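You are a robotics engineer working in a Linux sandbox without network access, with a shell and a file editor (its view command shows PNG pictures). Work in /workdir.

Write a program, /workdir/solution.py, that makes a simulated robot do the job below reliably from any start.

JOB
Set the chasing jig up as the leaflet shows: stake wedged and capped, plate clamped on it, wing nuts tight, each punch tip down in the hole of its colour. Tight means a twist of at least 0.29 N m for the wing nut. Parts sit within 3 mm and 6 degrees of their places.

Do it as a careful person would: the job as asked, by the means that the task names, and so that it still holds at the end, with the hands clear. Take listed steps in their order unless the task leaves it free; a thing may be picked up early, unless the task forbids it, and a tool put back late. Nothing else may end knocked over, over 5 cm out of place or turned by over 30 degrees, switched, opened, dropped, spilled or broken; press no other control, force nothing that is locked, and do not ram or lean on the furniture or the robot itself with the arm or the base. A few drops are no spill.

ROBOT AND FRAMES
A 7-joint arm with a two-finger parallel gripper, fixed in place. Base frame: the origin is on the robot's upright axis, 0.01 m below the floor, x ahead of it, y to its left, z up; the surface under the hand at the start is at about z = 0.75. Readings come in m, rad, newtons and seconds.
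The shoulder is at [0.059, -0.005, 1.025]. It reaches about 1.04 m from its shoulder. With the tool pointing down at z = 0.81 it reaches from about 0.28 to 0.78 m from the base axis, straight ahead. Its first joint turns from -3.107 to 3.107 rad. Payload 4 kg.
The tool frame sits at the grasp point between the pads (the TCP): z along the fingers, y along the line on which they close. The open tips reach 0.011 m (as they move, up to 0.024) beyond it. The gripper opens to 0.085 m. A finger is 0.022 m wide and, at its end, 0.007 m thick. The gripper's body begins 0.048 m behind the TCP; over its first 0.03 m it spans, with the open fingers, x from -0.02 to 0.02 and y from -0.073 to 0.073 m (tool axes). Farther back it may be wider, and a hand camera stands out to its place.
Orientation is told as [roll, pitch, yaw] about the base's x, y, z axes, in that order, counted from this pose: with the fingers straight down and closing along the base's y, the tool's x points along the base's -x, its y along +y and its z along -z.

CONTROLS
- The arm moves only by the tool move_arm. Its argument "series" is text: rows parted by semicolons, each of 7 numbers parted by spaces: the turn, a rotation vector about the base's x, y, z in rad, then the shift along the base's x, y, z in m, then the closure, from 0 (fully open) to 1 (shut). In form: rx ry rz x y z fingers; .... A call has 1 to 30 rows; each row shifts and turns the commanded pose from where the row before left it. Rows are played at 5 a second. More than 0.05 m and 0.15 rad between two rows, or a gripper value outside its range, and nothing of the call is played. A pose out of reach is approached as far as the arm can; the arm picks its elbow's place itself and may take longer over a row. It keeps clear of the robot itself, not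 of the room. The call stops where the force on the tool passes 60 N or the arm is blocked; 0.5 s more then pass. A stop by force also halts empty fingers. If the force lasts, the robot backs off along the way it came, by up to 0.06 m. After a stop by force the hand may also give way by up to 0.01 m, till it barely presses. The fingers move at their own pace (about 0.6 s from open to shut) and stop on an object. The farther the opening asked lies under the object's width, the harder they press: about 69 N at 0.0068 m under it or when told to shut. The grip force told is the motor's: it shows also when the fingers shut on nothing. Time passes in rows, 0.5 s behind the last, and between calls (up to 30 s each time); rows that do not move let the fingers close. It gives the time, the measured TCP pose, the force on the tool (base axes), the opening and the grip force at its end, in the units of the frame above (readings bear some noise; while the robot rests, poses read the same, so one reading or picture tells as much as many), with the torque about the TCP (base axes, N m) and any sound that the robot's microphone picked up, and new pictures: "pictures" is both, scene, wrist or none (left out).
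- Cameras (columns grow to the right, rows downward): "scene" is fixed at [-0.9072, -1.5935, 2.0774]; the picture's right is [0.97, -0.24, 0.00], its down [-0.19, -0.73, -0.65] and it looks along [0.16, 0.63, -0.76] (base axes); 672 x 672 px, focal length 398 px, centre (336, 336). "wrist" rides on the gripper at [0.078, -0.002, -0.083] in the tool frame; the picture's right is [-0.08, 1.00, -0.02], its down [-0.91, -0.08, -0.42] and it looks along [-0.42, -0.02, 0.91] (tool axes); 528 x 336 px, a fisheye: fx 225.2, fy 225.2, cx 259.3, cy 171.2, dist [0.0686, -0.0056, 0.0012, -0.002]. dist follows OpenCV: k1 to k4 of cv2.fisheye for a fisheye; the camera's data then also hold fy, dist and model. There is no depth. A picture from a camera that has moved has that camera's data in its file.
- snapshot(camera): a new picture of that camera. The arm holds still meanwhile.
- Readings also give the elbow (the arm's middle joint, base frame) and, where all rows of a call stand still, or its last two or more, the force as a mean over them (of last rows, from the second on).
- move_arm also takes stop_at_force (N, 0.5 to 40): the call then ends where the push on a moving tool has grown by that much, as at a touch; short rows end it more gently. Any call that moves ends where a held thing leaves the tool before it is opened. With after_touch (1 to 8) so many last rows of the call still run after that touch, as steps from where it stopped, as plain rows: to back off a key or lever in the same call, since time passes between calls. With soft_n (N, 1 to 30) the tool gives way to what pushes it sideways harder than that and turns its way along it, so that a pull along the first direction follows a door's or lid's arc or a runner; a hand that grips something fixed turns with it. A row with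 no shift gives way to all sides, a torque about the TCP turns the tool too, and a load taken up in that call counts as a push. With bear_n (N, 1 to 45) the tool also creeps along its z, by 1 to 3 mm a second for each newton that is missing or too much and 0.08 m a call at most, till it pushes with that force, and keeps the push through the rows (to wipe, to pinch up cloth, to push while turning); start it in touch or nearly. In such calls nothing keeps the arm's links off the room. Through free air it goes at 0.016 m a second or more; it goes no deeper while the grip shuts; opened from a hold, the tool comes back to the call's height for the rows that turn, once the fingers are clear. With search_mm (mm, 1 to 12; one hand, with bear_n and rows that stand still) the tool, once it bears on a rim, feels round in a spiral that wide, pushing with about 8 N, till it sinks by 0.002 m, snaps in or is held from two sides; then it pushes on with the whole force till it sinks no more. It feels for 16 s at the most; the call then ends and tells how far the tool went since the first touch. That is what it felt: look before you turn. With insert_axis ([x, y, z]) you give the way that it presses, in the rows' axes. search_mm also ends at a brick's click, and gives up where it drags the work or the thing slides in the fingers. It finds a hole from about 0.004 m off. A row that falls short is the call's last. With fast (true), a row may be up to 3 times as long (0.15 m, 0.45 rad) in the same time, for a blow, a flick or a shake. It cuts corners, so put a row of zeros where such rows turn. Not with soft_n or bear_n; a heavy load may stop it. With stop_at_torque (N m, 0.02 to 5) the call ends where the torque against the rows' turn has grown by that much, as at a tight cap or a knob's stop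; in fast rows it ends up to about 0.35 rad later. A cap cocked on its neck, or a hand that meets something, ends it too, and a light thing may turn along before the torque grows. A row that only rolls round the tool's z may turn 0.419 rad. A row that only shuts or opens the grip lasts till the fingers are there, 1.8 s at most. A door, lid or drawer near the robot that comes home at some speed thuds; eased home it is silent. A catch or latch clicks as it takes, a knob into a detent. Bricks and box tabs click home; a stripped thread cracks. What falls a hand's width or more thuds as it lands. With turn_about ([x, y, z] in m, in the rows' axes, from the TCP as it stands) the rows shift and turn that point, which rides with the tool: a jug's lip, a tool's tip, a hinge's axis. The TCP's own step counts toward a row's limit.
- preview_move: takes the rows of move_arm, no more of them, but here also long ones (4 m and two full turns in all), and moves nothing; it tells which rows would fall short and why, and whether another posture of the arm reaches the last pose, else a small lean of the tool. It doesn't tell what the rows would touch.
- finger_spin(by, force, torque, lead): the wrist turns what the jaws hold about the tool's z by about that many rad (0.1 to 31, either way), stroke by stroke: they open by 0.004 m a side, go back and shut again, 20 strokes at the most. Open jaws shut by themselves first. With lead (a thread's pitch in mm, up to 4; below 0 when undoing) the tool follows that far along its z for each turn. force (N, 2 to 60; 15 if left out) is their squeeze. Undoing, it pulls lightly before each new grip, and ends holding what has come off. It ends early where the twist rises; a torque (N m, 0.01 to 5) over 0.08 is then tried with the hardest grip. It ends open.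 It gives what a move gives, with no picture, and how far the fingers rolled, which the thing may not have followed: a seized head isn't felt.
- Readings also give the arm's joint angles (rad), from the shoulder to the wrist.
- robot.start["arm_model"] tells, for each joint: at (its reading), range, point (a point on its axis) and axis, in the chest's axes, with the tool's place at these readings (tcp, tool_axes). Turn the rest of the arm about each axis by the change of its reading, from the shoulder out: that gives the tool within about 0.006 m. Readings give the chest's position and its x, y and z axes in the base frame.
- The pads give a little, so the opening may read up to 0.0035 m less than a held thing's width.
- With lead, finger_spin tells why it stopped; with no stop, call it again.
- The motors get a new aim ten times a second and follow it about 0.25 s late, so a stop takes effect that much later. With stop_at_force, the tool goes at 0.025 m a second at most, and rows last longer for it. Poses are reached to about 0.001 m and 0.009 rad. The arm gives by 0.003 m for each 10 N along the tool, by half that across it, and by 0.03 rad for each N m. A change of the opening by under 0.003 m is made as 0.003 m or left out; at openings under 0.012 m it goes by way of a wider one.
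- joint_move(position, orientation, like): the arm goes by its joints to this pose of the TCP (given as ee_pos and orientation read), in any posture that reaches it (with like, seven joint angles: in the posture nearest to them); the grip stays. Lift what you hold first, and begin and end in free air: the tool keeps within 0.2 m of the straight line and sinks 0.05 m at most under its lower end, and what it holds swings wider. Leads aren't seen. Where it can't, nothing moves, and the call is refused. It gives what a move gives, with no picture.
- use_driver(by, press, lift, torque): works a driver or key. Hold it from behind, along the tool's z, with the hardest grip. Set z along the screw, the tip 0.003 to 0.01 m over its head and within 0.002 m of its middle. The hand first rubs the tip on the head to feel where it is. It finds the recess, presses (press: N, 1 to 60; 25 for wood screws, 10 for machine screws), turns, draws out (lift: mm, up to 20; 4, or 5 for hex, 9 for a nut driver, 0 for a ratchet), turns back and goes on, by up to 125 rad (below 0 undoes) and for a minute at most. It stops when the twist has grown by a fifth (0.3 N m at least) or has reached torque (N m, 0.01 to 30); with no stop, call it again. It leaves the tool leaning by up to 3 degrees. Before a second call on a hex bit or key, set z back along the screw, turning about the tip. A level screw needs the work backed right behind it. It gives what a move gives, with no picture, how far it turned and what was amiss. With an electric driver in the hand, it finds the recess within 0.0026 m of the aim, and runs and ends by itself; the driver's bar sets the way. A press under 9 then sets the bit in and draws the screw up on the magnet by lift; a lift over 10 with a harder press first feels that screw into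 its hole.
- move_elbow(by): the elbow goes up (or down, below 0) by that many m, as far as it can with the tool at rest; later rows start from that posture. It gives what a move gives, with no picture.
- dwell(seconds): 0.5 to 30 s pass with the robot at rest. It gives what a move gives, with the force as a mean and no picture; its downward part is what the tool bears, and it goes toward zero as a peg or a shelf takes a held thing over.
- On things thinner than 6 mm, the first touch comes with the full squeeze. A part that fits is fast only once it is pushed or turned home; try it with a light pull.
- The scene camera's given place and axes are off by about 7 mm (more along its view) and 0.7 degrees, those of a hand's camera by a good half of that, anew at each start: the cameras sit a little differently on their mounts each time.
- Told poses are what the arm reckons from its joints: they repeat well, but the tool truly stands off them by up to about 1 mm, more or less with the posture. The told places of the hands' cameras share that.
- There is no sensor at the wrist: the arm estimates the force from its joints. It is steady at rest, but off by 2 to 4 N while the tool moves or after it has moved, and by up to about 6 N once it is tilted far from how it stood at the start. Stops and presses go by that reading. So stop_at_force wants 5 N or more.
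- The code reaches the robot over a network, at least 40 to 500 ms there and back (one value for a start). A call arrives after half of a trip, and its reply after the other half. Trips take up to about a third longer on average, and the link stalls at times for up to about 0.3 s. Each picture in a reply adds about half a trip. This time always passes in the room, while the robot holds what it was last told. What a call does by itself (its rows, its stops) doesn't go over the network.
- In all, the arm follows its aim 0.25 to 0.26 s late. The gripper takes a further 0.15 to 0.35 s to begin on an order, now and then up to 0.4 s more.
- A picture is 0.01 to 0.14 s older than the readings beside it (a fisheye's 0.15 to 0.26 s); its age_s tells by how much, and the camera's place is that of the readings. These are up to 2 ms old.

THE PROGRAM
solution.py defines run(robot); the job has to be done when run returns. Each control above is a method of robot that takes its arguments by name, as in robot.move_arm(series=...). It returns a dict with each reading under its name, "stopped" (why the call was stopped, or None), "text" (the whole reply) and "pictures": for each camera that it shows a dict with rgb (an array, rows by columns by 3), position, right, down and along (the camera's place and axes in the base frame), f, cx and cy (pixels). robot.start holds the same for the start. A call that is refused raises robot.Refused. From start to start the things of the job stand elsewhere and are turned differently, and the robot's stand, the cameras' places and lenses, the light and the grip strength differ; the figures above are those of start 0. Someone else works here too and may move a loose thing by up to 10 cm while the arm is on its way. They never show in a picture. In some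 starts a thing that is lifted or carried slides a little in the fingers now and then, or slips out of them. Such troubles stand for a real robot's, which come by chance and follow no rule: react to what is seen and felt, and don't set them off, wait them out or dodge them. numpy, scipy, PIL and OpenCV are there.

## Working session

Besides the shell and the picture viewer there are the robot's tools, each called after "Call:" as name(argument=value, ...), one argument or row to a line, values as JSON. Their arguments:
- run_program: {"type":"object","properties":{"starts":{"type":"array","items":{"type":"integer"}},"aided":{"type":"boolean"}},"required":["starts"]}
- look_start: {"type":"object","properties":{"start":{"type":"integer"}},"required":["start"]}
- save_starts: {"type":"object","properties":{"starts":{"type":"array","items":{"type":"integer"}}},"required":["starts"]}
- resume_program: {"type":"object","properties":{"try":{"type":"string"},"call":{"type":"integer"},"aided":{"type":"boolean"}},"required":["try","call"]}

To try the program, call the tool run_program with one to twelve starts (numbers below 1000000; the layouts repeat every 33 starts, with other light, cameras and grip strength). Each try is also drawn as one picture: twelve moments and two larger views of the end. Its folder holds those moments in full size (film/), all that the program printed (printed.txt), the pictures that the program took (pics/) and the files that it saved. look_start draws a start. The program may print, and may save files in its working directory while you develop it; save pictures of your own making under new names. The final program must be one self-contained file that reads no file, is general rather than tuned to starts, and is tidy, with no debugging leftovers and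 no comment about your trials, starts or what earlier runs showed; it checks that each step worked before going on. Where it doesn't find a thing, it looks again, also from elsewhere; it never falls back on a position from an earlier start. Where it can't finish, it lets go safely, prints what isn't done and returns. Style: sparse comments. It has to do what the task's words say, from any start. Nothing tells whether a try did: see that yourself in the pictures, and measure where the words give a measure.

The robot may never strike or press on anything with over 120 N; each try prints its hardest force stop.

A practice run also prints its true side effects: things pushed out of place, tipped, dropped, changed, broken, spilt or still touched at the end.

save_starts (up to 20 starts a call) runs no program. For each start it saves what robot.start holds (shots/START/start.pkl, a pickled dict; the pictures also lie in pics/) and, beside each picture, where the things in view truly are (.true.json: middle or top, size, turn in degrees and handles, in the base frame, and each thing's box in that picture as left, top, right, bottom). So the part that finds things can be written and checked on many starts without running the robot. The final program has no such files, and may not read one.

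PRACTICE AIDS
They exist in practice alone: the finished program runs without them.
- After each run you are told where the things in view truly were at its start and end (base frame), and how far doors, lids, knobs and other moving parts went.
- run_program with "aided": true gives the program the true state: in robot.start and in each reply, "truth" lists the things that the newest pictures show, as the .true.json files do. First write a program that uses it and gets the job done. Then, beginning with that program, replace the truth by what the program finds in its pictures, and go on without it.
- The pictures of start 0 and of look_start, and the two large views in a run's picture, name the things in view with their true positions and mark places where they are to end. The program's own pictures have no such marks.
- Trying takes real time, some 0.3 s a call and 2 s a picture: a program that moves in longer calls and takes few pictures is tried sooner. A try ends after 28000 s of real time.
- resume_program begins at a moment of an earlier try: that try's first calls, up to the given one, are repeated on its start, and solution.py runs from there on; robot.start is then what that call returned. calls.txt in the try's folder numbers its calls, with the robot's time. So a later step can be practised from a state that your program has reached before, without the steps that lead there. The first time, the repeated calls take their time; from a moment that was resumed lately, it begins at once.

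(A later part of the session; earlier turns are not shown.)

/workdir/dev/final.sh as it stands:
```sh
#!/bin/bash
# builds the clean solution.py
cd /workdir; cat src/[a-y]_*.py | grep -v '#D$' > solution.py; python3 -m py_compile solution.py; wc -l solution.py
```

```bash
cd /workdir && dev/final.sh && sed -n 1,570p solution.py
```

```text
2013 solution.py
"""Sets up the chasing jig: stake, wedge, cap, plate, dogs, wing nuts, punches.

Everything is found with the wrist camera by fitting shape models to its pictures.
Lengths are in metres; shapes are written in millimetres at scale 1.
"""
import collections
import contextlib
import copy
import functools
import itertools

import cv2
import numpy as np
from scipy import ndimage
from scipy.optimize import linear_sum_assignment
from scipy.spatial import ConvexHull
from scipy.spatial.transform import Rotation

MM = 0.001
DEG = np.pi / 180
EX, EY, EZ = np.eye(3)
TOOL_DOWN = np.diag([-1.0, 1.0, -1.0])


# ---------------------------------------------------------------- poses

def rot(vector):
    return cv2.Rodrigues(np.asarray(vector, float))[0]


def rotvec(matrix):
    return Rotation.from_matrix(matrix[:3, :3]).as_rotvec()


def pose(p=(0, 0, 0), R=np.eye(3)):
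    T = np.eye(4)
    T[:3, :3], T[:3, 3] = R, p
    return T


def flat(p, yaw=0.0):
    return pose(p, rot(EZ * yaw))


def inv(T):
    return pose(-T[:3, :3].T @ T[:3, 3], T[:3, :3].T)


def apply(T, points):
    return np.asarray(points, float) @ T[:3, :3].T + T[:3, 3]


def shifted(T, by):
    return pose(T[:3, 3] + by, T[:3, :3])


def turned(T, vector, about):
    R = rot(vector)
    return pose(about + R @ (T[:3, 3] - about), R @ T[:3, :3])


def yaw_of(T):
    return np.arctan2(T[1, 0], T[0, 0])


def upright(T):
    return T[2, 2] > 0.9


def heading(angle):
    return np.array([np.cos(angle), np.sin(angle), 0.0])


def bearing(v):
    return np.arctan2(v[1], v[0])


def wrap(angle, period=2 * np.pi):
    return (angle + period / 2) % period - period / 2


def norm(v):
    return np.linalg.norm(v, axis=-1)


def unit(v):
    return v / (norm(v)[..., None] + 1e-12)


def hand(yaw, pitch=0.0, roll=0.0):
    """Tool axes with the camera looking along yaw; pitch swings the fingers that way."""
    return rot(EZ * yaw) @ rot(EX * roll) @ rot(-EY * pitch) @ TOOL_DOWN


# ---------------------------------------------------------------- shapes

def circle(radius, x=0.0, y=0.0, n=24):
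    a = (np.arange(n) + 0.5) * 2 * np.pi / n
    return np.c_[np.cos(a), np.sin(a)] * radius / np.cos(np.pi / n) + [x, y]


def rect(x0, x1, y0, y1):
    return np.array([[x0, y0], [x1, y0], [x1, y1], [x0, y1]], float)


def lifted(outline, z):
    return np.c_[outline, np.broadcast_to(z, len(outline))]


class Shape:
    """Convex solids, and points on their edges with the faces that meet there."""

    def __init__(self, step, mm):
        self.step, self.mm, self.rows, self.corners, self.planes = step, mm, [], [], []

    def edge(self, a, b, face1, face2, smooth=False):
        n = max(1, int(round(norm(b - a) / self.step)))
        for t in (np.arange(n) + 0.5) / n:
            self.rows.append(np.r_[(a + t * (b - a)) * self.mm, unit(b - a), face1, face2, smooth])

    def solid(self, corners):
        self.corners.append(corners * self.mm)
        self.planes.append(np.unique(ConvexHull(corners * self.mm).equations.round(7), axis=0))

    def prism(self, outline, z0, z1, T=np.eye(4), smooth=False, foot=True, top=True, hollow=False, taper=1.0):
        low, high = apply(T, lifted(outline * taper, z0)), apply(T, lifted(outline, z1))
        up = T[:3, 2]
        sides = unit(np.cross(low - np.roll(low, 1, axis=0), high - low))
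        for i in range(len(low)):
            if top:
                self.edge(high[i - 1], high[i], sides[i], up, smooth)
            if foot:
                self.edge(low[i - 1], low[i], sides[i], -up, smooth)
            self.edge(low[i - 1], high[i - 1], sides[i - 1], sides[i], smooth)
        if not hollow:
            self.solid(np.vstack([low, high]))

    def mark(self, outline, z, T=np.eye(4)):
        loop = apply(T, lifted(outline, z))
        for i in range(len(loop)):
            self.edge(loop[i - 1], loop[i], T[:3, 2], T[:3, 2])

    def belt(self, outline, z):
        loop = lifted(outline, z)
        for i in range(len(loop)):
            side = unit(np.cross(loop[i] - loop[i - 1], EZ))
            self.edge(loop[i - 1], loop[i], side, side)

    def finish(self):
        rows = np.array(self.rows)
        self.points, self.tangents, self.face1, self.face2 = np.split(rows[:, :12], 4, axis=1)
        self.smooth = rows[:, 12] > 0

    def contains(self, points):
        return np.any([(points @ planes[:, :3].T + planes[:, 3] < 0).all(axis=1) for planes in self.planes], axis=0)

    def hides(self, points, eye):
        hidden = np.zeros(len(points), bool)
        for planes in self.planes:
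            depth = points @ planes[:, :3].T + planes[:, 3] + 0.2 * MM
            rate = (eye - points) @ planes[:, :3].T
            t = -depth / np.where(np.abs(rate) < 1e-12, 1e-12, rate)
            enter = np.where(rate < 0, t, 0).max(axis=1)
            leave = np.where(rate >= 0, t, 1).min(axis=1)
            hidden |= enter < leave
        return hidden

    def visible(self, eye):
        to_eye = unit(eye - self.points)
        a, b = (to_eye * self.face1).sum(1), (to_eye * self.face2).sum(1)
        outline = a * b < 0
        index = np.flatnonzero(outline | (~self.smooth & (np.minimum(a, b) > 0.12)))
        index = index[~self.hides(self.points[index], eye)]
        return index, outline[index]


def finger_outlines(gap):
    """Outlines (y, z in mm, tool frame) and half widths of the links of one finger."""
    a = np.arctan2(37, 44) - np.arcsin((gap / MM / 2 - 5.7) / 57.5)
    c, s = np.cos(a), np.sin(a)
    y, tip = gap / MM / 2, 44 * c + 37 * s - 33
    ky, kz = 30.6 + 31.5 * c + 3.7 * s, -83.5 + 31.5 * s - 3.7 * c
    return [
        ([(y, tip), (y + 7.5, tip), (y + 7.5, tip - 38), (y, tip - 38)], 11),
        ([(y + 7, tip - 4), (y + 14, tip - 20), (y + 14, tip - 45), (y + 7, tip - 45)], 8),
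        ([(y + 1, tip - 39), (y + 14, tip - 38), (y + 30, tip - 46), (ky + 7, kz + 3),
          (ky + 5, kz - 6), (30, -90), (7, -78)], 19.5),
    ]


def gripper_solids(gap):
    solids = [np.array(list(itertools.product((-30, 30), (-38, 38), (-63, -75)))) * MM]
    for outline, half in finger_outlines(gap):
        for side in (-1, 1):
            solids.append(np.array([(x, side * y, z) for y, z in outline for x in (-half, half)]) * MM)
    return solids


# ---------------------------------------------------------------- models

ORIGIN = (0, 0, 0)
FRONT = pose(R=np.array([[0, 0, -1], [-1, 0, 0], [0, 1, 0]]))
SIDE = pose(R=rot(EX * np.pi / 2))
POSTS = [flat(ORIGIN, k * 120 * DEG) for k in range(3)]
HOLES = [(-50.6 + 44.7 * k, -158.3) for k in range(4)]
BOARD_TOP, BLOCK_TOP, RACK_TOP, POST_TOP, STUD_TOP = 23.1, 82.4, 71.9, 131.1, 154.5
BLOCK, STUD, SLOT_FLOOR = 38.9, 95.3, 44


def draw_jig(shape):
    shape.prism(rect(-96.7, 134.8, -184.1, 130.1), 0, BOARD_TOP)
    shape.prism(rect(-BLOCK, BLOCK, -BLOCK, BLOCK), BOARD_TOP, BLOCK_TOP)
    shape.mark(rect(-9.8, 9.8, -11.8, 11.8), BLOCK_TOP)
    shape.mark(rect(-6.2, 6.2, SLOT_FLOOR, 60.4), BLOCK, FRONT)
    post = np.array([(82.2, BOARD_TOP), (118.1, BOARD_TOP), (118.1, POST_TOP), (84.6, POST_TOP), (82.2, 126)])
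    for T in POSTS:
        shape.prism(post, -12.3, 12.3, T @ SIDE)
        shape.prism(circle(3.1, STUD, n=12), POST_TOP, STUD_TOP, T, smooth=True, foot=False)
    shape.prism(rect(-69.4, 102.7, -175.5, -141.1), BOARD_TOP, RACK_TOP)
    for x, y in HOLES:
        shape.mark(circle(14.2, x, y, 16), RACK_TOP)
        shape.mark(circle(6.8, x, y, 12), RACK_TOP)
    for x, y in rect(-83, 121, -170, 116):
        shape.solid(np.vstack([lifted(circle(9, x, y, 6), z) for z in (BOARD_TOP, BOARD_TOP + 7)]))


def draw_stake(shape):
    shape.prism(circle(24, n=36), 50.4, 73.2, smooth=True)
    shape.prism(rect(-9.8, 9.8, -11.6, 11.6), 0, 50.4, top=False)
    for yaw in (0, np.pi):
        shape.mark(rect(-6.5, 6.5, 10.8, 29.2), 9.8, flat(ORIGIN, yaw) @ FRONT)


def draw_wedge(shape):
    shape.prism(np.array([(-60.5, 0), (60.5, 0), (60.5, 9.8), (-60.5, 19.2)]), -5.8, 5.8, SIDE)


def draw_cap(shape):
    shape.prism(circle(28.2, n=48), 0, 16.3, smooth=True)


def draw_plate(shape):
    shape.prism(circle(79.2, n=64), 17, 18.4, smooth=True, hollow=True)
    floor, rim = circle(51, n=12), circle(78, n=12)
    shape.solid(np.vstack([lifted(floor, z) for z in (0, 1.4)]))
    for i in range(12):
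        shape.solid(np.vstack([lifted(ring[[i - 1, i]], z + dz) for ring, z in ((floor, 0), (rim, 17)) for dz in (0, 1.3)]))


def draw_dog(shape):
    half = [(-25.7, 4.6), (-15.3, 10.5), (22.9, 10.5)]
    shape.prism(np.array([(x, -y) for x, y in half] + half[::-1]), 0, 9.8)
    shape.mark(circle(4.2, n=14), 9.8)
    shape.mark(circle(2.6, 15.3, n=10), 9.8)


def draw_nut(shape):
    shape.prism(circle(7.4), 0, 10.6, smooth=True)
    shape.mark(circle(7.4), 10.6)
    shape.mark(circle(3.3, n=14), 10.6)
    wing = np.array([(6.8, 2.8), (13, 5.5), (18.4, 10.2), (19.2, 14), (18.7, 18.3), (16, 19.8), (11.8, 19), (6.8, 10.6)])
    for yaw in (0, np.pi):
        shape.prism(wing, -1.7, 1.7, flat(ORIGIN, yaw) @ FRONT, smooth=True)


def draw_punch(shape):
    shape.prism(circle(5.9), 0, 24, smooth=True, top=False, taper=0.25)
    shape.prism(circle(5.9), 24, 94.2, smooth=True, foot=False)
    for z in (24, 65.5, 88.5):
        shape.belt(circle(6.1), z)


def draw_stand(shape):
    shape.prism(rect(-89.5, 89.5, -29, 29), 0, 50.5)


def draw_keeper(shape):
    shape.prism(rect(-38.5, 38.5, -38.5, 38.5), 0, 38)


class Kind:
    """A kind of thing. A rest is a tilt and a spin that it can lie at, and the turn after which it looks the same."""

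    def __init__(self, name, count, draw, step, rests):
        self.name, self.count, self.draw, self.step, self.angles = name, count, draw, step, np.array(rests) * DEG

    def resize(self, scale):
        self.mm = scale * MM
        self.shape = Shape(self.step, self.mm)
        self.draw(self.shape)
        self.shape.finish()
        self.corners = np.vstack(self.shape.corners)
        self.hull = np.vstack([self.corners, self.shape.points[::3]])
        self.middle = (self.corners.min(axis=0) + self.corners.max(axis=0)) / 2
        self.radius = norm(self.corners - self.middle).max()
        self.rests = [(resting(self, rot(EY * tilt) @ rot(EZ * spin)), period) for tilt, spin, period in self.angles]


def resting(kind, R, spot=ORIGIN):
    """The pose of a thing with these axes that touches the level of a spot, with its middle above it."""
    return pose(spot - np.r_[(R @ kind.middle)[:2], (kind.corners @ R[2]).min()], R)


JIG = Kind("jig", 1, draw_jig, 6, [])
STAKE = Kind("stake", 1, draw_stake, 2, [(0, 0, 0), (74.3, 0, 360), (76.2, 90, 360), (79, 40, 360), (79, -40, 360),
                                         (90, 0, 360), (90, 60, 360), (90, -60, 360), (180, 0, 90)])
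WEDGE = Kind("wedge", 1, draw_wedge, 3, [(0, 0, 360), (90, 90, 360)])
CAP = Kind("cap", 1, draw_cap, 3, [(0, 0, 0)])
PLATE = Kind("plate", 1, draw_plate, 6, [(0, 0, 0)])
DOG = Kind("dog", 3, draw_dog, 2, [(0, 0, 360), (90, 90, 360)])
NUT = Kind("wing nut", 3, draw_nut, 1.5, [(0, 0, 180), (90, 0, 360), (90, 17, 360), (90, -17, 360),
                                          (121, 0, 360), (180, 0, 180)])
PUNCH = Kind("punch", 4, draw_punch, 2, [(90, 0, 360)])
STAND = Kind("punch stand", 1, draw_stand, 6, [(0, 0, 180)])
KEEPER = Kind("keeper", 1, draw_keeper, 6, [(0, 0, 90), (90, 0, 180)])
KINDS = [JIG, STAKE, WEDGE, CAP, PLATE, DOG, NUT, PUNCH, STAND, KEEPER]


class Thing:
    def __init__(self, kind, T):
        self.kind, self.T, self.moves, self.hole = kind, T, 0, None

    @property
    def middle(self):
        return apply(self.T, self.kind.middle)

    @property
    def floor(self):
        return apply(self.T, self.kind.corners)[:, 2].min()

    @property
    def spot(self):
        return np.r_[self.middle[:2], self.floor]


def solids_of(things, level=0.0):
    """The corners of those solids of some things that reach above a level."""
    solids = [apply(thing.T, corners) for thing in things for corners in thing.kind.shape.corners]
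    return [solid for solid in solids if solid[:, 2].max() > level]


def unhidden(things):
    """A test for which points an eye sees past these things."""
    def keep(points, eye):
        seen = np.ones(len(points), bool)
        for thing in things:
            back = inv(thing.T)
            seen &= ~thing.kind.shape.hides(apply(back, points), apply(back, eye))
        return seen
    return keep


# ---------------------------------------------------------------- pictures

def sample(image, uv):
    """Bilinear samples of an image at an array of pixel positions."""
    spots = uv.reshape(-1, 2).astype(np.float32)
    grid = np.vstack([spots, np.zeros((1024 - len(spots) % 1024, 2), np.float32)]).reshape(-1, 1024, 2)
    values = cv2.remap(image, grid, None, cv2.INTER_LINEAR)
    return values.reshape(-1, *image.shape[2:])[:len(spots)].reshape(uv.shape[:-1] + image.shape[2:])


def disc(radius):
    return cv2.getStructuringElement(cv2.MORPH_ELLIPSE, (2 * radius + 1,) * 2)


def chroma(rgb):
    """Log ratios red/green and blue/green."""
    logs = np.log(np.asarray(rgb, np.float32) + 4)
    return logs[..., ::2] - logs[..., 1:2]


def edge_field(rgb):
    """Per pixel, the direction of the edge as a doubled angle from the first axis; clear edges have length 1."""
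    image = cv2.GaussianBlur(np.dstack([np.log(rgb[..., 1] + 4), 2 * chroma(rgb)]), (0, 0), 0.7)
    dx, dy = np.gradient(image, axis=(0, 1))
    tensor = np.dstack([(dy * dy - dx * dx).sum(2), (-2 * dx * dy).sum(2), (dx * dx + dy * dy).sum(2)])
    tensor = cv2.GaussianBlur(tensor, (0, 0), 0.7)
    return tensor[..., :2] / (tensor[..., 2:] + 0.003)


class Optics:
    """What all views share: the correction (shift, turn) of the camera's told place, and the table top's chroma."""

    def __init__(self):
        self.mount, self.green = np.zeros(6), np.zeros(2)


class View:
    """A picture of the wrist camera."""

    def __init__(self, picture, tool, gap, optics):
        u, _, vt = np.linalg.svd(np.array([picture["right"], picture["down"], picture["along"]]).T)
        self.told = pose(picture["position"], u @ vt)
        self.tool, self.gap, self.optics = tool, gap, optics
        self.focal = np.array([picture["f"], picture["fy"]])
        self.centre = np.array([picture["cx"], picture["cy"]]) - 0.5
        self.lens = np.r_[np.asarray(picture["dist"])[::-1], 1.0]
        self.rgb = np.asarray(picture["rgb"], np.float32)

    def camera(self, mount=None):
        mount = self.optics.mount if mount is None else mount
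        return self.told @ pose(mount[:3], rot(mount[3:6]))

    @property
    def eye(self):
        return self.camera()[:3, 3]

    def project(self, points, mount=None):
        q = apply(inv(self.camera(mount)), points)
        r = np.hypot(q[..., 0], q[..., 1]) + 1e-12
        angle = np.minimum(np.arctan2(r, q[..., 2]), 1.5)
        return q[..., :2] * (angle * np.polyval(self.lens, angle ** 2) / r)[..., None] * self.focal + self.centre

    def rays(self, uv):
        m = (np.asarray(uv, float) - self.centre) / self.focal
        angle = radius = np.minimum(norm(m), 1.45)
        for _ in range(8):
            angle = radius / np.polyval(self.lens, angle ** 2)
        local = np.concatenate([unit(m) * np.sin(angle)[..., None], np.cos(angle)[..., None]], axis=-1)
        return local @ self.camera()[:3, :3].T

    def on_level(self, uv, z):
        rays, eye = self.rays(uv), self.eye
        return eye + rays * ((z - eye[2]) / np.minimum(rays[..., 2], -1e-3))[..., None]

    def cover(self, solids, grow=0):
        """Mask of the pixels that these convex solids cover."""
        mask = np.zeros(self.rgb.shape[:2], np.uint8)
        camera = self.camera()
        steps = np.linspace(0, 1, 8, endpoint=False)[:, None]
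        for corners in solids:
            q = apply(inv(camera), corners)
            if q[:, 2].max() < 0.01:
                continue
            q[:, 2] = np.maximum(q[:, 2], 0.003)
            rim = q[cv2.convexHull((q[:, :2] / q[:, 2:]).astype(np.float32), returnPoints=False)[:, 0]]
            loop = rim[:, None] + steps * (np.roll(rim, -1, axis=0) - rim)[:, None]
            uv = self.project(apply(camera, loop.reshape(-1, 3)))
            cv2.fillPoly(mask, [np.round(uv * 8).astype(np.int32)], 1, shift=3)
        if grow:
            mask = cv2.dilate(mask, disc(grow))
        return mask > 0

    def clear(self):
        rows, cols = np.indices(self.rgb.shape[:2])
        clear = np.hypot(cols - self.centre[0], rows - self.centre[1]) < 254
        clear[:2] = clear[-2:] = clear[:, :2] = clear[:, -2:] = False
        fingers = [apply(self.tool, s) for s in gripper_solids(self.gap)]
        return (clear & ~self.cover(fingers, 3 if self.optics.mount.any() else 16)).astype(np.float32)

    def edges(self):
        return edge_field(self.rgb)

    def table_colour(self):
        """The chroma of the greenest of the large even areas."""
        rgb = cv2.blur(self.rgb, (5, 5))
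        colours = chroma(rgb[(self.clear > 0) & (rgb.max(axis=2) < 200)])[::7]
        colour = np.median(colours[colours[:, 0] < np.percentile(colours[:, 0], 12)], axis=0)
        for _ in range(5):
            colour = np.average(colours, axis=0, weights=(norm(colours - colour) < 0.07) + 1e-9)
        return colour

    def oddness(self):
        """How unlike the table top each pixel is; the top itself stays under about 1."""
        rgb = cv2.GaussianBlur(self.rgb, (0, 0), 0.8)
        tint, light = norm(chroma(rgb) - self.optics.green), np.log(rgb[..., 1] + 4)
        plain = (tint < 0.07) * self.clear + np.float32(1e-4)
        usual = cv2.blur(light * plain, (41, 41)) / cv2.blur(plain, (41, 41))
        return np.minimum(np.hypot(tint / 0.08, (light - usual) / 0.4) + (rgb.min(axis=2) > 210), 4).astype(np.float32)

    def foreign(self, uv):
        return np.clip(sample(self.oddness, uv) - 0.75, 0, 1)

    def trace(self, shape, T, keep=None, mount=None):
        """A shape's visible edge points: their indices, which are outline, their pixels and directions."""
        eye = self.camera(mount)[:3, 3]
        index, outline = shape.visible(apply(np.linalg.inv(T), eye))
        points = apply(T, shape.points[index])
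        uv = self.project(points, mount)
        along = unit(self.project(apply(T, shape.points[index] + shape.tangents[index] * 1e-4), mount) - uv)
        use = (sample(self.clear, uv) > 0.99) & (keep(points, eye) if keep else True)
        return index[use], outline[use], uv[use], along[use]

    def find_edges(self, uv, along, reach):
        """For model edge pixels: the picture's edge nearby, its normal and a weight."""
        normal = along[:, ::-1] * [1, -1]
        offsets = np.arange(-reach - 1, reach + 1.01, 0.5)
        spots = uv[:, None] + offsets[:, None] * normal[:, None]
        profile = sum(sample(self.rgb, spots + k * along[:, None]) for k in (-1, 0, 1)) / 3
        slope = norm(ndimage.gaussian_filter1d(profile, 1.3, axis=1, order=1, mode="nearest")) * 2
        left, middle, right = slope[:, :-2], slope[:, 1:-1], slope[:, 2:]
        offsets = offsets[1:-1]
        merit = np.sqrt(middle) * ((middle >= left) & (middle > right)) * np.exp(-(offsets / reach) ** 2)
        best = np.arange(len(uv)), merit.argmax(axis=1)
        bend = np.minimum(left[best] - 2 * middle[best] + right[best], -1e-6)
        offset = offsets[best[1]] + np.clip(0.25 * (left[best] - right[best]) / bend, -0.5, 0.5)
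        weight = np.clip((middle[best] - 2) / 8, 0, 1) * (merit[best] > 0)
        found = uv + offset[:, None] * normal
        return found, normal, weight * (sample(self.clear, found) > 0.99)


class Fit:
    """Robust least squares of a shape's edges against the edges in some views.

    `place(x)` gives the shape's pose for parameters x, and `spread` how far each is expected to lie
    from its first value. With `calibrate`, the last six parameters are the camera mount.
    """

    def __init__(self, shape, views, place, first, spread, reaches, keep=None, calibrate=False):
        def errors(x):
            T, mount = place(x), x[-6:] if calibrate else None
            return np.concatenate([((view.project(apply(T, points), mount) - found) * normal).sum(1)
                                   for view, points, found, normal, _ in matches])

        first, spread = np.array(first, float), np.array(spread, float)
        self.x, self.quality = first, 0.0
        for reach in reaches:
            matches = []
            for view in views:
                index, _, uv, along = view.trace(shape, place(self.x), keep, self.x[-6:] if calibrate else None)
                if len(index) > 5:
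                    matches.append((view, shape.points[index], *view.find_edges(uv, along, reach)))
            if not matches:
                break
            strength, misfit = np.concatenate([m[4] for m in matches]), errors(self.x)
            J = np.array([errors(self.x + d) - misfit for d in np.diag(spread * 1e-4)]).T * 1e4
            step = np.zeros(len(first))
            for tolerance in np.array([1.0, 0.5, 0.3, 0.25]) * reach:
                weight = strength / (1 + ((misfit + J @ step) / tolerance) ** 2) ** 2
                H = J.T @ (J * weight[:, None]) + np.eye(len(first))
                step = -np.linalg.solve(H, J.T @ (weight * misfit) + (self.x - first) / spread)
            self.x = self.x + step * spread
            self.quality = np.mean((np.abs(misfit + J @ step) < 0.8) & (strength > 0.1))
        self.T = place(self.x)


def imprint(shape, T, view, keep):
    """A copy of a shape whose edge points lie exactly where a view shows them."""
    index, _, uv, along = view.trace(shape, T, keep)
    found, _, weight = view.find_edges(uv, along, 2.5)
    index, found, shape = index[weight > 0.3], found[weight > 0.3], copy.deepcopy(shape)
    distances = norm(apply(T, shape.points[index]) - view.eye)
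    shape.points[index] = apply(inv(T), view.eye + view.rays(found) * distances[:, None])
    return shape


def agreement(shape, T, views, keep=None):
    """How well the views show a shape: edge support, contrast with the table top, and warmth of its colour."""
    support, weights, contrast, warmth = [], [], [], []
    for view in views:
        index, outline, uv, along = view.trace(shape, T, keep)
        angle = 2 * np.arctan2(along[:, 0], along[:, 1])
        support.extend((sample(view.edges, uv) * np.c_[np.cos(angle), np.sin(angle)]).sum(1))
        weights.extend(np.where(outline, 1, 0.4))
        normal = along[:, ::-1] * [1, -1]
        bulge = view.project(apply(T, shape.points[index] + (shape.face1 + shape.face2)[index] * 1e-4)) - uv
        out = (2.5 * normal * np.sign((bulge * normal).sum(1))[:, None])[outline]
        contrast.extend(view.foreign(uv[outline] - out) - view.foreign(uv[outline] + 1.4 * out))
        warmth.extend(chroma(sample(view.rgb, uv[outline] - out)) - view.optics.green)
    if len(contrast) < 10:
        return 0.0, 0.0, np.zeros(2)
    return np.average(support, weights=weights), np.mean(contrast), np.median(warmth, axis=0)


# ---------------------------------------------------------------- finding things
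```

```bash
cd /workdir && sed -n 570,1090p solution.py
```

```text
CELL = 2 * MM
# How far the height, roll and tilt of a lying thing may be off its rest.
ROLLING = {NUT: (1e-4, 0.03, 1e-6), STAKE: (3e-4, 0.3, 0.01)}


def level_grid(centre, half, cell):
    steps = np.arange(-round(half / cell), round(half / cell) + 1) * cell
    return centre + steps[:, None, None] * EX + steps[None, :, None] * EY


def peaks(score, size, floor):
    spots = np.argwhere((score == ndimage.maximum_filter(score, size)) & (score > floor))
    return spots[np.argsort(-score[tuple(spots.T)])]


def fill(image, corners, value):
    """Paints the hull of some (row, column) positions."""
    cv2.fillConvexPoly(image, cv2.convexHull(np.round(corners[:, 1::-1] * 16).astype(np.int32)), value, shift=4)


def sized_pose(x):
    return flat(x[:3], x[3]) @ np.diag([x[4], x[4], x[4], 1])


def jig_guesses(view, table):
    """Jig poses (x, y, z, yaw, scale) that put the rack on four dark holes in a row."""
    grid = level_grid(np.r_[view.eye[:2], table + RACK_TOP * MM], 0.42, 1.5 * MM)
    uv = view.project(grid)
    light = np.log(cv2.GaussianBlur(sample(view.rgb, uv).max(axis=2), (0, 0), 1.2) + 10)
    around = [np.roll(light, step, (0, 1)) for step in np.round(circle(7, n=10)).astype(int)]
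    score = (np.min(around, axis=0) - light) * (sample(view.clear, uv) > 0.99)
    holes = grid[tuple(peaks(score, 13, 0.25)[:25].T)]
    for a, b in itertools.permutations(holes, 2):
        scale = norm(b - a) / ((HOLES[3][0] - HOLES[0][0]) * MM)
        if 0.8 < scale < 1.3 and all(norm(holes - a - (b - a) * t).min() < 0.005 for t in (1 / 3, 2 / 3)):
            T = flat(a, bearing(b - a))
            yield np.r_[apply(T, -np.r_[HOLES[0], RACK_TOP] * MM * scale), yaw_of(T), scale]


def features(view, uv):
    return np.dstack([edge_field(sample(view.rgb, uv)), view.foreign(uv)])


def top_view(views, grid, solids, layers=features):
    """Layers on a level grid, blended from the views past some solids, and how well each cell was seen."""
    total, weights = np.zeros(grid.shape, np.float32), np.zeros(grid.shape[:2], np.float32)
    for view in views:
        reach = 1.3 * (view.eye[2] - grid[0, 0, 2])
        rows = np.flatnonzero(np.abs(grid[:, 0, 0] - view.eye[0]) < reach)
        cols = np.flatnonzero(np.abs(grid[0, :, 1] - view.eye[1]) < reach)
        if min(len(rows), len(cols)) < 5:
            continue
        near = np.s_[rows[0]:rows[-1] + 1, cols[0]:cols[-1] + 1]
        uv, rays = view.project(grid[near]), view.eye - grid[near]
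        weight = sample(view.clear * ~view.cover(solids, 1), uv) * (0.3 / norm(rays)) ** 4 * unit(rays)[..., 2] ** 6
        total[near] += weight[..., None] * layers(view, uv)
        weights[near] += weight
    return total / (weights[..., None] + 1e-3), weights


def template(kind, T, size):
    """What `top_view` would show of a thing near the origin."""
    index, _ = kind.shape.visible(apply(inv(T), 2 * EZ))
    spots = np.round(apply(T, kind.shape.points[index])[:, :2] / CELL).astype(int) + size
    angles = 2 * bearing(T[:3, :3] @ kind.shape.tangents[index].T)
    image = np.zeros((2 * size + 1, 2 * size + 1, 3), np.float32)
    np.add.at(image, tuple(spots.T), np.c_[np.cos(angles), np.sin(angles), 0 * angles] / len(index))
    inside = np.zeros(image.shape[:2], np.uint8)
    for corners in kind.shape.corners:
        fill(inside, apply(T, corners) / CELL + size, 1)
    ring = cv2.dilate(inside, disc(3)) - inside
    image[..., 2] = (inside / inside.sum() - ring / ring.sum()) / 2
    return image


def guesses(kind, views, centre, half, known, allowed, count):
    """Likely poses of a thing that rests at the height of `centre`: for each way it can lie, a few spots and turns."""
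    size = int(kind.radius / CELL) + 5
    grid, solids = level_grid(centre, half + size * CELL, CELL), solids_of(known, centre[2] + MM)
    for rest, period in kind.rests:
        index, _ = kind.shape.visible(apply(inv(rest), 2 * EZ))
        seen, _ = top_view(views, grid + EZ * np.median(apply(rest, kind.shape.points[index])[:, 2]), solids)
        yaws = np.linspace(0, period, int(period * min(size / 3, 10)) + 1, endpoint=False)
        patterns = [template(kind, flat(ORIGIN, yaw) @ rest, size) for yaw in yaws]
        spots = peaks(functools.reduce(np.maximum, (cv2.matchTemplate(seen, p, cv2.TM_CCORR) for p in patterns)), size, 0.28)
        for i, j in np.maximum(spots[allowed(grid[tuple(spots.T + size)])][:count] - 5, 0):
            window = seen[i:i + 2 * size + 11, j:j + 2 * size + 11]
            scores = np.array([cv2.matchTemplate(window, p, cv2.TM_CCORR) for p in patterns])
            floor = 0.8 * scores.max()
            while scores.max() > floor:
                k, di, dj = np.unravel_index(scores.argmax(), scores.shape)
                scores[abs(wrap(yaws - yaws[k], period or 1)) < 35 * DEG] = 0
                yield flat(grid[i + di + size, j + dj + size], yaws[k]) @ rest


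def settle(kind, T, views, keep, reaches=(5, 3, 2, 2)):
    """The best fitting pose near T. A thing keeps its height and tilt, unless it lies on a round side."""
    def place(x):
        return shifted(turned(T @ flat(ORIGIN, x[3]), np.cross(EZ, T[:3, 2]) * x[4] + EZ * x[5], middle), x[:3])

    middle = apply(T, kind.middle)
    play = ROLLING[kind] if kind in ROLLING and abs(T[2, 2]) < 0.4 else (1e-4, 1e-6, 1e-6)
    return Fit(kind.shape, views, place, np.zeros(6), [0.005, 0.005, *play, 0.2], reaches, keep).T


def settle_freely(kind, T, views, keep):
    def place(x):
        return shifted(turned(T, x[3:], apply(T, kind.middle)), x[:3])

    return Fit(kind.shape, views, place, np.zeros(6), [0.01] * 3 + [0.2] * 3, (14, 10, 7, 5, 3, 2), keep).T


def best_views(views, point, count=3):
    clear = [view for view in views if sample(view.clear, view.project(point[None]))[0] > 0.99]
    return sorted(clear, key=lambda view: norm(view.eye - point))[:count]


# ---------------------------------------------------------------- arm

SHOULDER = np.array([0.06, 0.0, 1.025])
UPPER_ARM, FOREARM, WRIST = 0.4208, 0.3143, 0.3095
OPEN = 0.085


class Trouble(Exception):
    """A step did not work."""


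class Gone(Trouble):
    """A thing is not where it was."""

    def __init__(self, thing):
        super().__init__(f"the {thing.kind.name} is not where it was")
        self.thing = thing


def wrist_of(T):
    return T[:3, 3] - T[:3, 2] * WRIST - SHOULDER


def overreach(T):
    """How far the wrist is beyond the distance at which the shoulder still lifts with ease."""
    return max(0.0, norm(wrist_of(T)[:2]) - 0.63)


def wrist_turn(T):
    """Roughly the angle of the last joint."""
    return wrap(bearing(T[:3, 1]) - bearing(T[:3, 3]) + np.pi / 2)


def angle_about(a, b, axis):
    return np.arctan2((np.cross(a, b) * axis).sum(-1), (a * b).sum(-1))


def postures(T):
    """Strain and joint angles for a tool pose, at each swivel of the elbow. From 100 on it can't be taken."""
    w, z = wrist_of(T), T[:3, 2]
    d, swivel, side = norm(w), np.arange(-48, 49, 6) * DEG, unit(np.cross(EZ, w))
    lift = np.arccos(np.clip((UPPER_ARM ** 2 + d ** 2 - FOREARM ** 2) / (2 * UPPER_ARM * d), -1, 0.999))
    out = np.cos(swivel)[:, None] * np.cross(w / d, side) + np.sin(swivel)[:, None] * side
    upper = np.cos(lift) * w / d + np.sin(lift) * out
    fore = unit(w - upper * UPPER_ARM)
    ahead = np.where(upper[:, :2] @ w[:2] < 0, -1, 1)
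    axis2, axis4, axis6 = unit(np.cross(EZ, upper)) * ahead[:, None], unit(np.cross(upper, fore)), unit(np.cross(fore, z))
    q = np.c_[bearing(upper.T * ahead), ahead * np.arccos(upper[:, 2]), -angle_about(axis2, axis4, upper),
              angle_about(upper, fore, axis4), -angle_about(axis4, axis6, fore), angle_about(fore, z, axis6),
              -angle_about(axis6, -T[:3, 1], z)]
    near = np.c_[(q[:, 5] - 1.7) / 0.27, (0.6 - q[:, 5]) / 0.3, (np.abs(q[:, 6]) - 2.55) / 0.4,
                 (np.abs(q[:, 4]) - 1.5) / 0.7, (np.abs(q[:, 0]) - 1.45) / 0.4]
    beyond = (near.max(axis=1) > 1) | (not 0.262 < d < 0.728 or norm(w[:2]) < 0.2)
    return swivel ** 2 * 2 + (np.maximum(near, 0) ** 2).sum(1) + max(0, (d - 0.68) / 0.05) ** 2 + 100 * beyond, q


def strain(T):
    least = postures(T)[0].min()
    return least if least < 100 else np.inf


def posture(T, *later):
    """Joint angles for a pose, with the elbow where it also suits the poses that follow."""
    strains, joints = postures(T)
    return joints[np.argmin(strains + sum(postures(other)[0] for other in later))]


def posture_like(T, joints):
    return min(postures(T)[1], key=lambda q: norm(q - joints))


def tool_at(q):
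    T = pose(SHOULDER)
    for turn, bend, length in ((q[0], q[1], UPPER_ARM), (-q[2], q[3], FOREARM), (-q[4], q[5], WRIST)):
        T = T @ pose(R=rot(EZ * turn) @ rot(EY * bend)) @ pose(EZ * length)
    return T @ flat(ORIGIN, np.pi - q[6])


def level_way(a, b):
    """Postures between two others that keep the tool on an even arc round the base, as far as the joints allow."""
    start, end = tool_at(a)[:3, 3], tool_at(b)[:3, 3]
    turn = EZ * wrap(bearing(end) - bearing(start))
    for t in (0.25, 0.5, 0.75):
        q = a + t * (b - a)
        T = pose(rot(turn * t) @ (start + t * (rot(-turn) @ end - start)), tool_at(q)[:3, :3])
        near = [other for cost, other in zip(*postures(T)) if cost < 100 and norm(other - q) < 1]
        yield min(near, key=lambda other: norm(other - q), default=q)


def raised(T, height):
    """The pose lifted to at least a height, and drawn in as far as the reach then demands."""
    limit, T = max(0.71, norm(wrist_of(T))), shifted(T, EZ * max(0.0, height - T[2, 3]))
    w = wrist_of(T)
    return shifted(T, heading(bearing(w)) * min(0.0, np.sqrt(max(limit ** 2 - w[2] ** 2, 0.0)) - norm(w[:2])))


def above(T, height):
    """The pose lifted to a height, or as near to it as the arm can still hold the tool that way."""
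    lifts = (raised(T, z) for z in np.arange(height, T[2, 3], -0.02))
    return next((high for high in lifts if np.isfinite(strain(high))), T)


def between(A, B, step=0.045, turn=0.14):
    shift, vector = B[:3, 3] - A[:3, 3], rotvec(B[:3, :3] @ A[:3, :3].T)
    n = int(max(1, np.ceil(norm(shift) / step), np.ceil(norm(vector) / turn)))
    return [pose(A[:3, 3] + shift * t, rot(vector * t) @ A[:3, :3]) for t in np.arange(1, n + 1) / n]


def series(start, poses, closure):
    rows = []
    for A, B in zip([start] + poses, poses):
        row = np.r_[rotvec(B[:3, :3] @ A[:3, :3].T), B[:3, 3] - A[:3, 3], closure]
        rows.append(" ".join(f"{v:.6f}" for v in row))
    return "; ".join(rows)


class Arm:
    """The robot's controls, worked with absolute poses. `aim` follows the commanded pose."""

    def __init__(self, robot):
        self.robot, self.closure, self.optics = robot, 0.0, Optics()
        self.note(robot.start)
        self.aim = self.tool

    def note(self, reply):
        self.reply = reply
        self.tool = pose(reply["ee_pos"], Rotation.from_euler("xyz", reply["orientation"]).as_matrix() @ TOOL_DOWN)
        self.gap, self.torque, self.joints = reply["finger_gap"], reply["torque"][2], np.array(reply["joint angles"])
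        return reply

    def play(self, poses, turn=0.148, **options):
        """Moves through the poses; False where it was stopped or fell short."""
        poses = [T for A, B in zip([self.aim] + poses, poses) for T in between(A, B, 0.049, turn)]
        for i in range(0, len(poses), 30):
            part = poses[i:i + 30]
            reply = self.note(self.robot.move_arm(series=series(self.aim, part, self.closure), **options))
            if reply["stopped"] or "out of reach" in reply["text"]:
                self.aim = self.tool
                return False
            self.aim = self.tool if "bear_n" in options else part[-1]
        return True

    def line(self, T, step=0.045, **options):
        if overreach(self.aim) and T[2, 3] > self.aim[2, 3]:
            step = min(step, 0.006)
        return np.allclose(self.aim, T, atol=1e-5) or self.play(between(self.aim, T, step), **options)

    def move(self, by, step=0.02, **options):
        return self.line(shifted(self.aim, by), step, **options)

    def twist(self, angle, rise=0.0, **options):
        """Rolls the downward tool about its own axis, anticlockwise as seen from above."""
        parts = np.linspace(0, 1, int(abs(angle) / 0.4) + 2)[1:]
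        return self.play([self.aim @ flat(-EZ * rise * t, -angle * t) for t in parts], 0.41, **options)

    def settle(self, T):
        """In free air: a fine move from the measured pose, in the whole steps that the arm can make."""
        shift = np.round((T - self.tool)[:3, 3] / MM) * MM
        turn = np.round(rotvec(T[:3, :3] @ self.tool[:3, :3].T) / (0.5 * DEG)) * 0.5 * DEG
        self.aim = self.tool
        if shift.any() or turn.any():
            self.line(shifted(turned(self.tool, turn, self.tool[:3, 3]), shift), 0.01)

    def press(self, goal, way, force, past=0.004, step=0.003):
        """Advances along a way until a little past the goal or until it is held up; gives what is left to go."""
        left = (goal - self.tool)[:3, 3] @ way
        for _ in range(4):
            free = self.move(way * max(0, (goal - self.aim)[:3, 3] @ way + past), step, stop_at_force=force)
            before, left = left, (goal - self.tool)[:3, 3] @ way
            if free or left < 0.001 or before - left < 0.001:
                break
        return left

    def joint_move(self, T, joints):
        """Gives the reply, or None where the move is refused."""
        angles = Rotation.from_matrix(T[:3, :3] @ TOOL_DOWN).as_euler("xyz")
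        with contextlib.suppress(self.robot.Refused):
            self.note(self.robot.joint_move(position=T[:3, 3].tolist(), orientation=angles.tolist(), like=joints.tolist()))
            self.aim = self.tool if self.reply["stopped"] else T
            return self.reply

    def swing(self, joints, T=None):
        """Goes by the joints to a posture, or to the pose T in nearly that posture; at close quarters it feels its way."""
        stops = np.linspace(self.joints, joints, int(abs(joints - self.joints)[:4].max() / 0.9) + 2)
        for a, b in zip(stops, stops[1:]):
            goal = T if T is not None and np.allclose(b, joints) else tool_at(b)
            rows = [*map(tool_at, np.linspace(a, b, 31)[1:-1]), goal]
            while rows and not self.joint_move(goal, b):
                if not self.play(rows[:10], stop_at_force=15):
                    return False
                del rows[:10]
            if self.reply["stopped"]:
                return False
        return True

    def jaws(self, gap):
        closure = float(np.clip(1 - gap / OPEN, 0, 1))
        if closure != self.closure:
            self.closure = closure
            self.play([self.aim])

    def view(self):
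        return View(self.reply["pictures"]["wrist"], self.tool, self.gap, self.optics)

    def look(self):
        self.play([self.aim], pictures="wrist")
        return self.view()


# ---------------------------------------------------------------- the bench

WALL, EASEL, ALIKE = 1.0, 0.34, 0.6
SLOTS = np.array([(x, 0, 6) for x in (-64.5, -21.5, 21.5, 64.5)])


def opened(mask, radius):
    return cv2.morphologyEx(mask.astype(np.uint8), cv2.MORPH_OPEN, disc(int(radius / CELL))) > 0


def colour_at(points, views, keep):
    """The chroma of the more strongly coloured of the looks that the views had at some points."""
    colours = []
    for view in views:
        uv = view.project(points)
        seen = keep(points, view.eye) & (sample(view.clear, uv) > 0.99)
        if seen.mean() > 0.5:
            colours.append(np.median(chroma(sample(view.rgb, uv[seen])), axis=0) - view.optics.green)
    return np.median(sorted(colours, key=norm)[len(colours) // 2:], axis=0) if colours else np.zeros(2)


def band_colour(punch, views, keep, height=71):
    points = apply(punch.T, np.outer([height - 3, height, height + 3], EZ) * PUNCH.mm)
    return colour_at(points, [view for view in views if abs(unit(view.eye - points[2]) @ punch.T[:3, 2]) < 0.92], keep)


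def rating(thing, views, keep):
    """From about 0.7 up, the views show the thing there."""
    support, contrast, colour = agreement(thing.kind.shape, thing.T, views, keep)
    if thing.kind is PUNCH:
        band, shaft = band_colour(thing, views, keep), band_colour(thing, views, keep, 55)
        return support + (min(norm(band - shaft) - 0.25, 0.3) if band.any() else 0 if upright(thing.T) else -0.3)
    warmth = colour[0] - colour[1]
    off_colour = {STAKE: warmth - 0.25, DOG: warmth - 0.2, CAP: 0.4 - warmth}.get(thing.kind, 0)
    return support + contrast / 2 - np.clip(3 * off_colour, 0, 0.6)


def refined(kind, poses, views, keep):
    """The rating of the thing that fits best near one of some guessed poses, and that thing."""
    things = [Thing(kind, settle(kind, T, views, keep)) for T in poses]
    return max(((rating(thing, views, keep), thing) for thing in things), key=lambda pair: pair[0])


def propped(thing, views, keep):
    """The rating of the thing that fits best near a guessed one if it may tilt any way, and that thing."""
    kind, tilts = thing.kind, lifted(np.vstack([[0, 0], circle(0.15, n=4), circle(0.4, n=6)]), 0)
    starts = [resting(kind, rot(tilt) @ thing.T[:3, :3], thing.spot) for tilt in tilts]
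    return refined(kind, [settle_freely(kind, T, views, keep) for T in starts], views, keep)


def slotted(T, views, keep):
    """The rating of the punch that fits best in a slot of the stand, where it is free to lean, and that punch."""
    waist = apply(T, EZ * 24 * PUNCH.mm)
    straight = pose(waist - EZ * 24 * PUNCH.mm)
    found = refined(PUNCH, [straight], views, keep)
    leaning = [turned(straight, tilt, waist) for tilt in lifted(circle(0.15, n=10), 0)]
    return found if found[0] > 0.65 else refined(PUNCH, [straight] + leaning, views, keep)


def has_room(thing, others):
    """Whether a thing could be there without sharing its place with another."""
    points = apply(thing.T, thing.kind.shape.points * 0.8 + thing.kind.middle * 0.2)
    return not any(other.kind.shape.contains(apply(inv(other.T), points)).mean() > 0.03 for other in others)


class Bench:
    """What is known of the table: the jig with the parts on it, loose things, and the heights of all else."""

    def __init__(self, jig, views):
        self.jig, self.z = jig, jig[2, 3]
        self.grid = level_grid(jig[:3, 3], 0.85, CELL)
        self.placed, self.loose = [Thing(JIG, jig)], []
        rings = [apply(jig, lifted(circle(10.5, x, y, 8), RACK_TOP) * JIG.mm) for x, y in HOLES]
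        self.ring_colours = unit(np.array([colour_at(ring, views, unhidden(self.placed)) for ring in rings]))
        self.chart(views)

    def others(self, thing=None):
        return [other for other in self.placed + self.loose if other is not thing]

    def file(self, thing, among):
        """Lists a thing among the placed or the loose ones."""
        for things in (self.placed, self.loose):
            things[:] = [other for other in things if other is not thing]
        among.append(thing)

    def cells(self, points):
        return (points[..., :2] - self.grid[0, 0, :2]) / CELL

    def at(self, image, points):
        i, j = np.clip(np.round(self.cells(points)).astype(int), 0, len(image) - 1).T
        return image[i, j]

    def chart(self, views, afresh=True):
        """Maps the table top. Beyond it stands a wall, what is broad slopes like the leaflet, and the rest is low."""
        odd, weight = top_view(views, self.grid, solids_of(self.others()), lambda view, uv: sample(view.oddness, uv)[..., None])
        covered = cv2.dilate(self.relief(self.others()), disc(4)) > self.z
        odd = self.odd = np.fmin(np.select([covered, weight > 0.004], [0, odd[..., 0]], np.nan), np.nan if afresh else self.odd)
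        plain = opened(odd < 1.1, 0.016) | covered
        labels, _ = ndimage.label(plain | (norm(self.grid - apply(self.jig, EX * 0.1)) < 0.34))
        top = np.argwhere(plain & (labels == self.at(labels, self.jig[:3, 3])))
        corners = cv2.boxPoints(cv2.minAreaRect(top.astype(np.float32)))
        self.table, aisle = np.zeros((2, *odd.shape), np.uint8)
        fill(self.table, corners, 1)
        fill(aisle, np.vstack([corners, corners - self.jig[:2, 0] / CELL]), 1)
        odd = np.where(self.table, odd, 0)
        beyond = (ndimage.distance_transform_edt(aisle == 0) * CELL > 0.07) & (norm(self.grid[..., :2]) > 0.6)
        broad, low = opened(~opened(odd < 1.1, 0.008), 0.05), opened(odd > 2.5, 0.012)
        self.bulky = opened(low, 0.02) | broad | beyond
        self.clutter = np.float32(self.z + np.select([beyond, broad, low], [WALL, self.ramp(broad), 0.05]))

    def ramp(self, area):
        """Heights that rise from the front edge of an area behind the jig, more steeply than the leaflet does."""
        back, side, _ = np.moveaxis(apply(inv(self.jig), self.grid), 2, 0)
        lanes, area = ((side - side.min()) / 0.01).astype(int), area & (back > 0.17)
        front = np.ones(lanes.max() + 1)
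        np.minimum.at(front, lanes[area], back[area])
        depth = back - ndimage.minimum_filter(front, 13)[lanes]
        return np.where(depth < 0, 0.1, np.minimum(0.006 + 2 * depth, EASEL))

    def relief(self, things):
        heights = np.zeros(self.grid.shape[:2], np.float32)
        for solid in sorted(solids_of(things), key=lambda solid: solid[:, 2].max()):
            fill(heights, self.cells(solid), solid[:, 2].max())
        return heights

    def likeness(self, punch, views):
        """How like the colour of each hole's ring a punch's band is, from -1 to 1; zeros where no band shows."""
        colour = band_colour(punch, views, unhidden(self.others(punch)))
        return self.ring_colours @ unit(colour) * (norm(colour) > 0.45)

    def match_punches(self, views):
        """Shares the free holes out among the loose punches, and counts those that got one."""
        punches = [thing for thing in self.loose if thing.kind is PUNCH]
        free = [all(thing.hole != hole for thing in self.placed) for hole in range(len(HOLES))]
        rows = [self.likeness(punch, best_views(views, punch.middle, 8)) * free for punch in punches]
        table = np.reshape(rows, (-1, len(HOLES)))
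        holes = {i: hole for i, hole in zip(*linear_sum_assignment(-table.clip(0))) if table[i, hole] > ALIKE}
        for i, punch in enumerate(punches):
            punch.hole = holes.get(i)
        return len(holes)

    def find(self, kind, views, centre, half, area, count, known):
        """Ratings and things of a kind that may lie in an area near a point; what is mostly hidden counts for little."""
        keep = unhidden(known)
        for T in guesses(kind, views, centre, half, known, functools.partial(self.at, area), count):
            near = best_views(views, apply(T, kind.middle))
            score, thing = refined(kind, [T], near, keep)
            shown = max((keep(apply(thing.T, kind.hull), view.eye).mean() for view in near), default=0)
            yield score - 2 * max(0, 0.55 - shown), thing

    def may_lean(self, thing, known):
        heights = cv2.dilate(np.maximum(self.clutter, self.relief(known)), disc(2))
        return self.at(heights, apply(thing.T, thing.kind.hull)).max() - 0.004 > thing.floor > self.z - 0.004

    def sightings(self, thing, views, centre, reach, least):
        """Where a thing may be near a point, the likeliest first: on any level patch or, given views enough, leaning."""
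        def ranked():
            return sorted(((score + 0.2 * (seen.floor > self.z + 0.008 and thing.kind is not PUNCH), seen)
                           for score, seen in found), key=lambda pair: -pair[0])

        known, found = self.others(thing), []
        relief, near = np.maximum(self.relief(known), self.z), norm(self.grid[..., :2] - centre[:2]) < reach
        for z in np.unique(relief[near]):
            if (opened(relief == z, 0.014) & near).any():
                found += self.find(thing.kind, views, np.r_[centre[:2], z], reach, (relief == z) & near, 3, known)
        for guess in [thing] + [seen for _, seen in ranked()[:4]]:
            if len(views) > 2 and self.may_lean(guess, known):
                score, seen = propped(guess, views, unhidden(known))
                found += [(score - 0.12, seen)] * bool(self.may_lean(seen, known))
        # A falling plate may have shoved loose things aside.
        fixed = self.placed if thing.kind is PLATE else known
        found = [(score, seen) for score, seen in ranked() if score > least and has_room(seen, fixed)]
        return [seen for _, seen in found]

    def take_stock(self, views, least):
        """Finds the things on the table, the large ones first; those seen before make up the number."""
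        wanted = {kind: kind.count - sum(thing.kind is kind for thing in self.placed) for kind in KINDS}
        earlier, self.loose, left = self.loose, [], dict(wanted)
        for group in ((PLATE, STAND, KEEPER), (CAP, STAKE), (WEDGE, DOG, NUT), (PUNCH,)):
            self.chart(views)
            area = cv2.dilate(self.table, np.ones((121, 121))) if PLATE in group else self.table
            area = (area > 0) & (self.relief(self.others()) < self.z) & ~(self.bulky & (NUT in group or PUNCH in group))
            found = [pair for kind in group if left[kind] > 0
                     for pair in self.find(kind, views, self.jig[:3, 3], 0.7, area, left[kind] + 4, self.others())]
            found += [(least + 0.001, thing) for thing in earlier if thing.kind in group]
            for score, thing in sorted(found, key=lambda pair: -pair[0]):
                if score > least and left[thing.kind] > 0 and has_room(thing, self.others()):
                    left[thing.kind] -= 1
                    self.loose.append(thing)
                    if thing.kind is STAND:
                        near, keep = best_views(views, thing.middle, 4), unhidden(self.others())
                        self.loose += [slotted(thing.T @ pose(slot * STAND.mm), near, keep)[1] for slot in SLOTS]
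            left[PUNCH] = wanted[PUNCH] - self.match_punches(views)
        self.chart(views)
```

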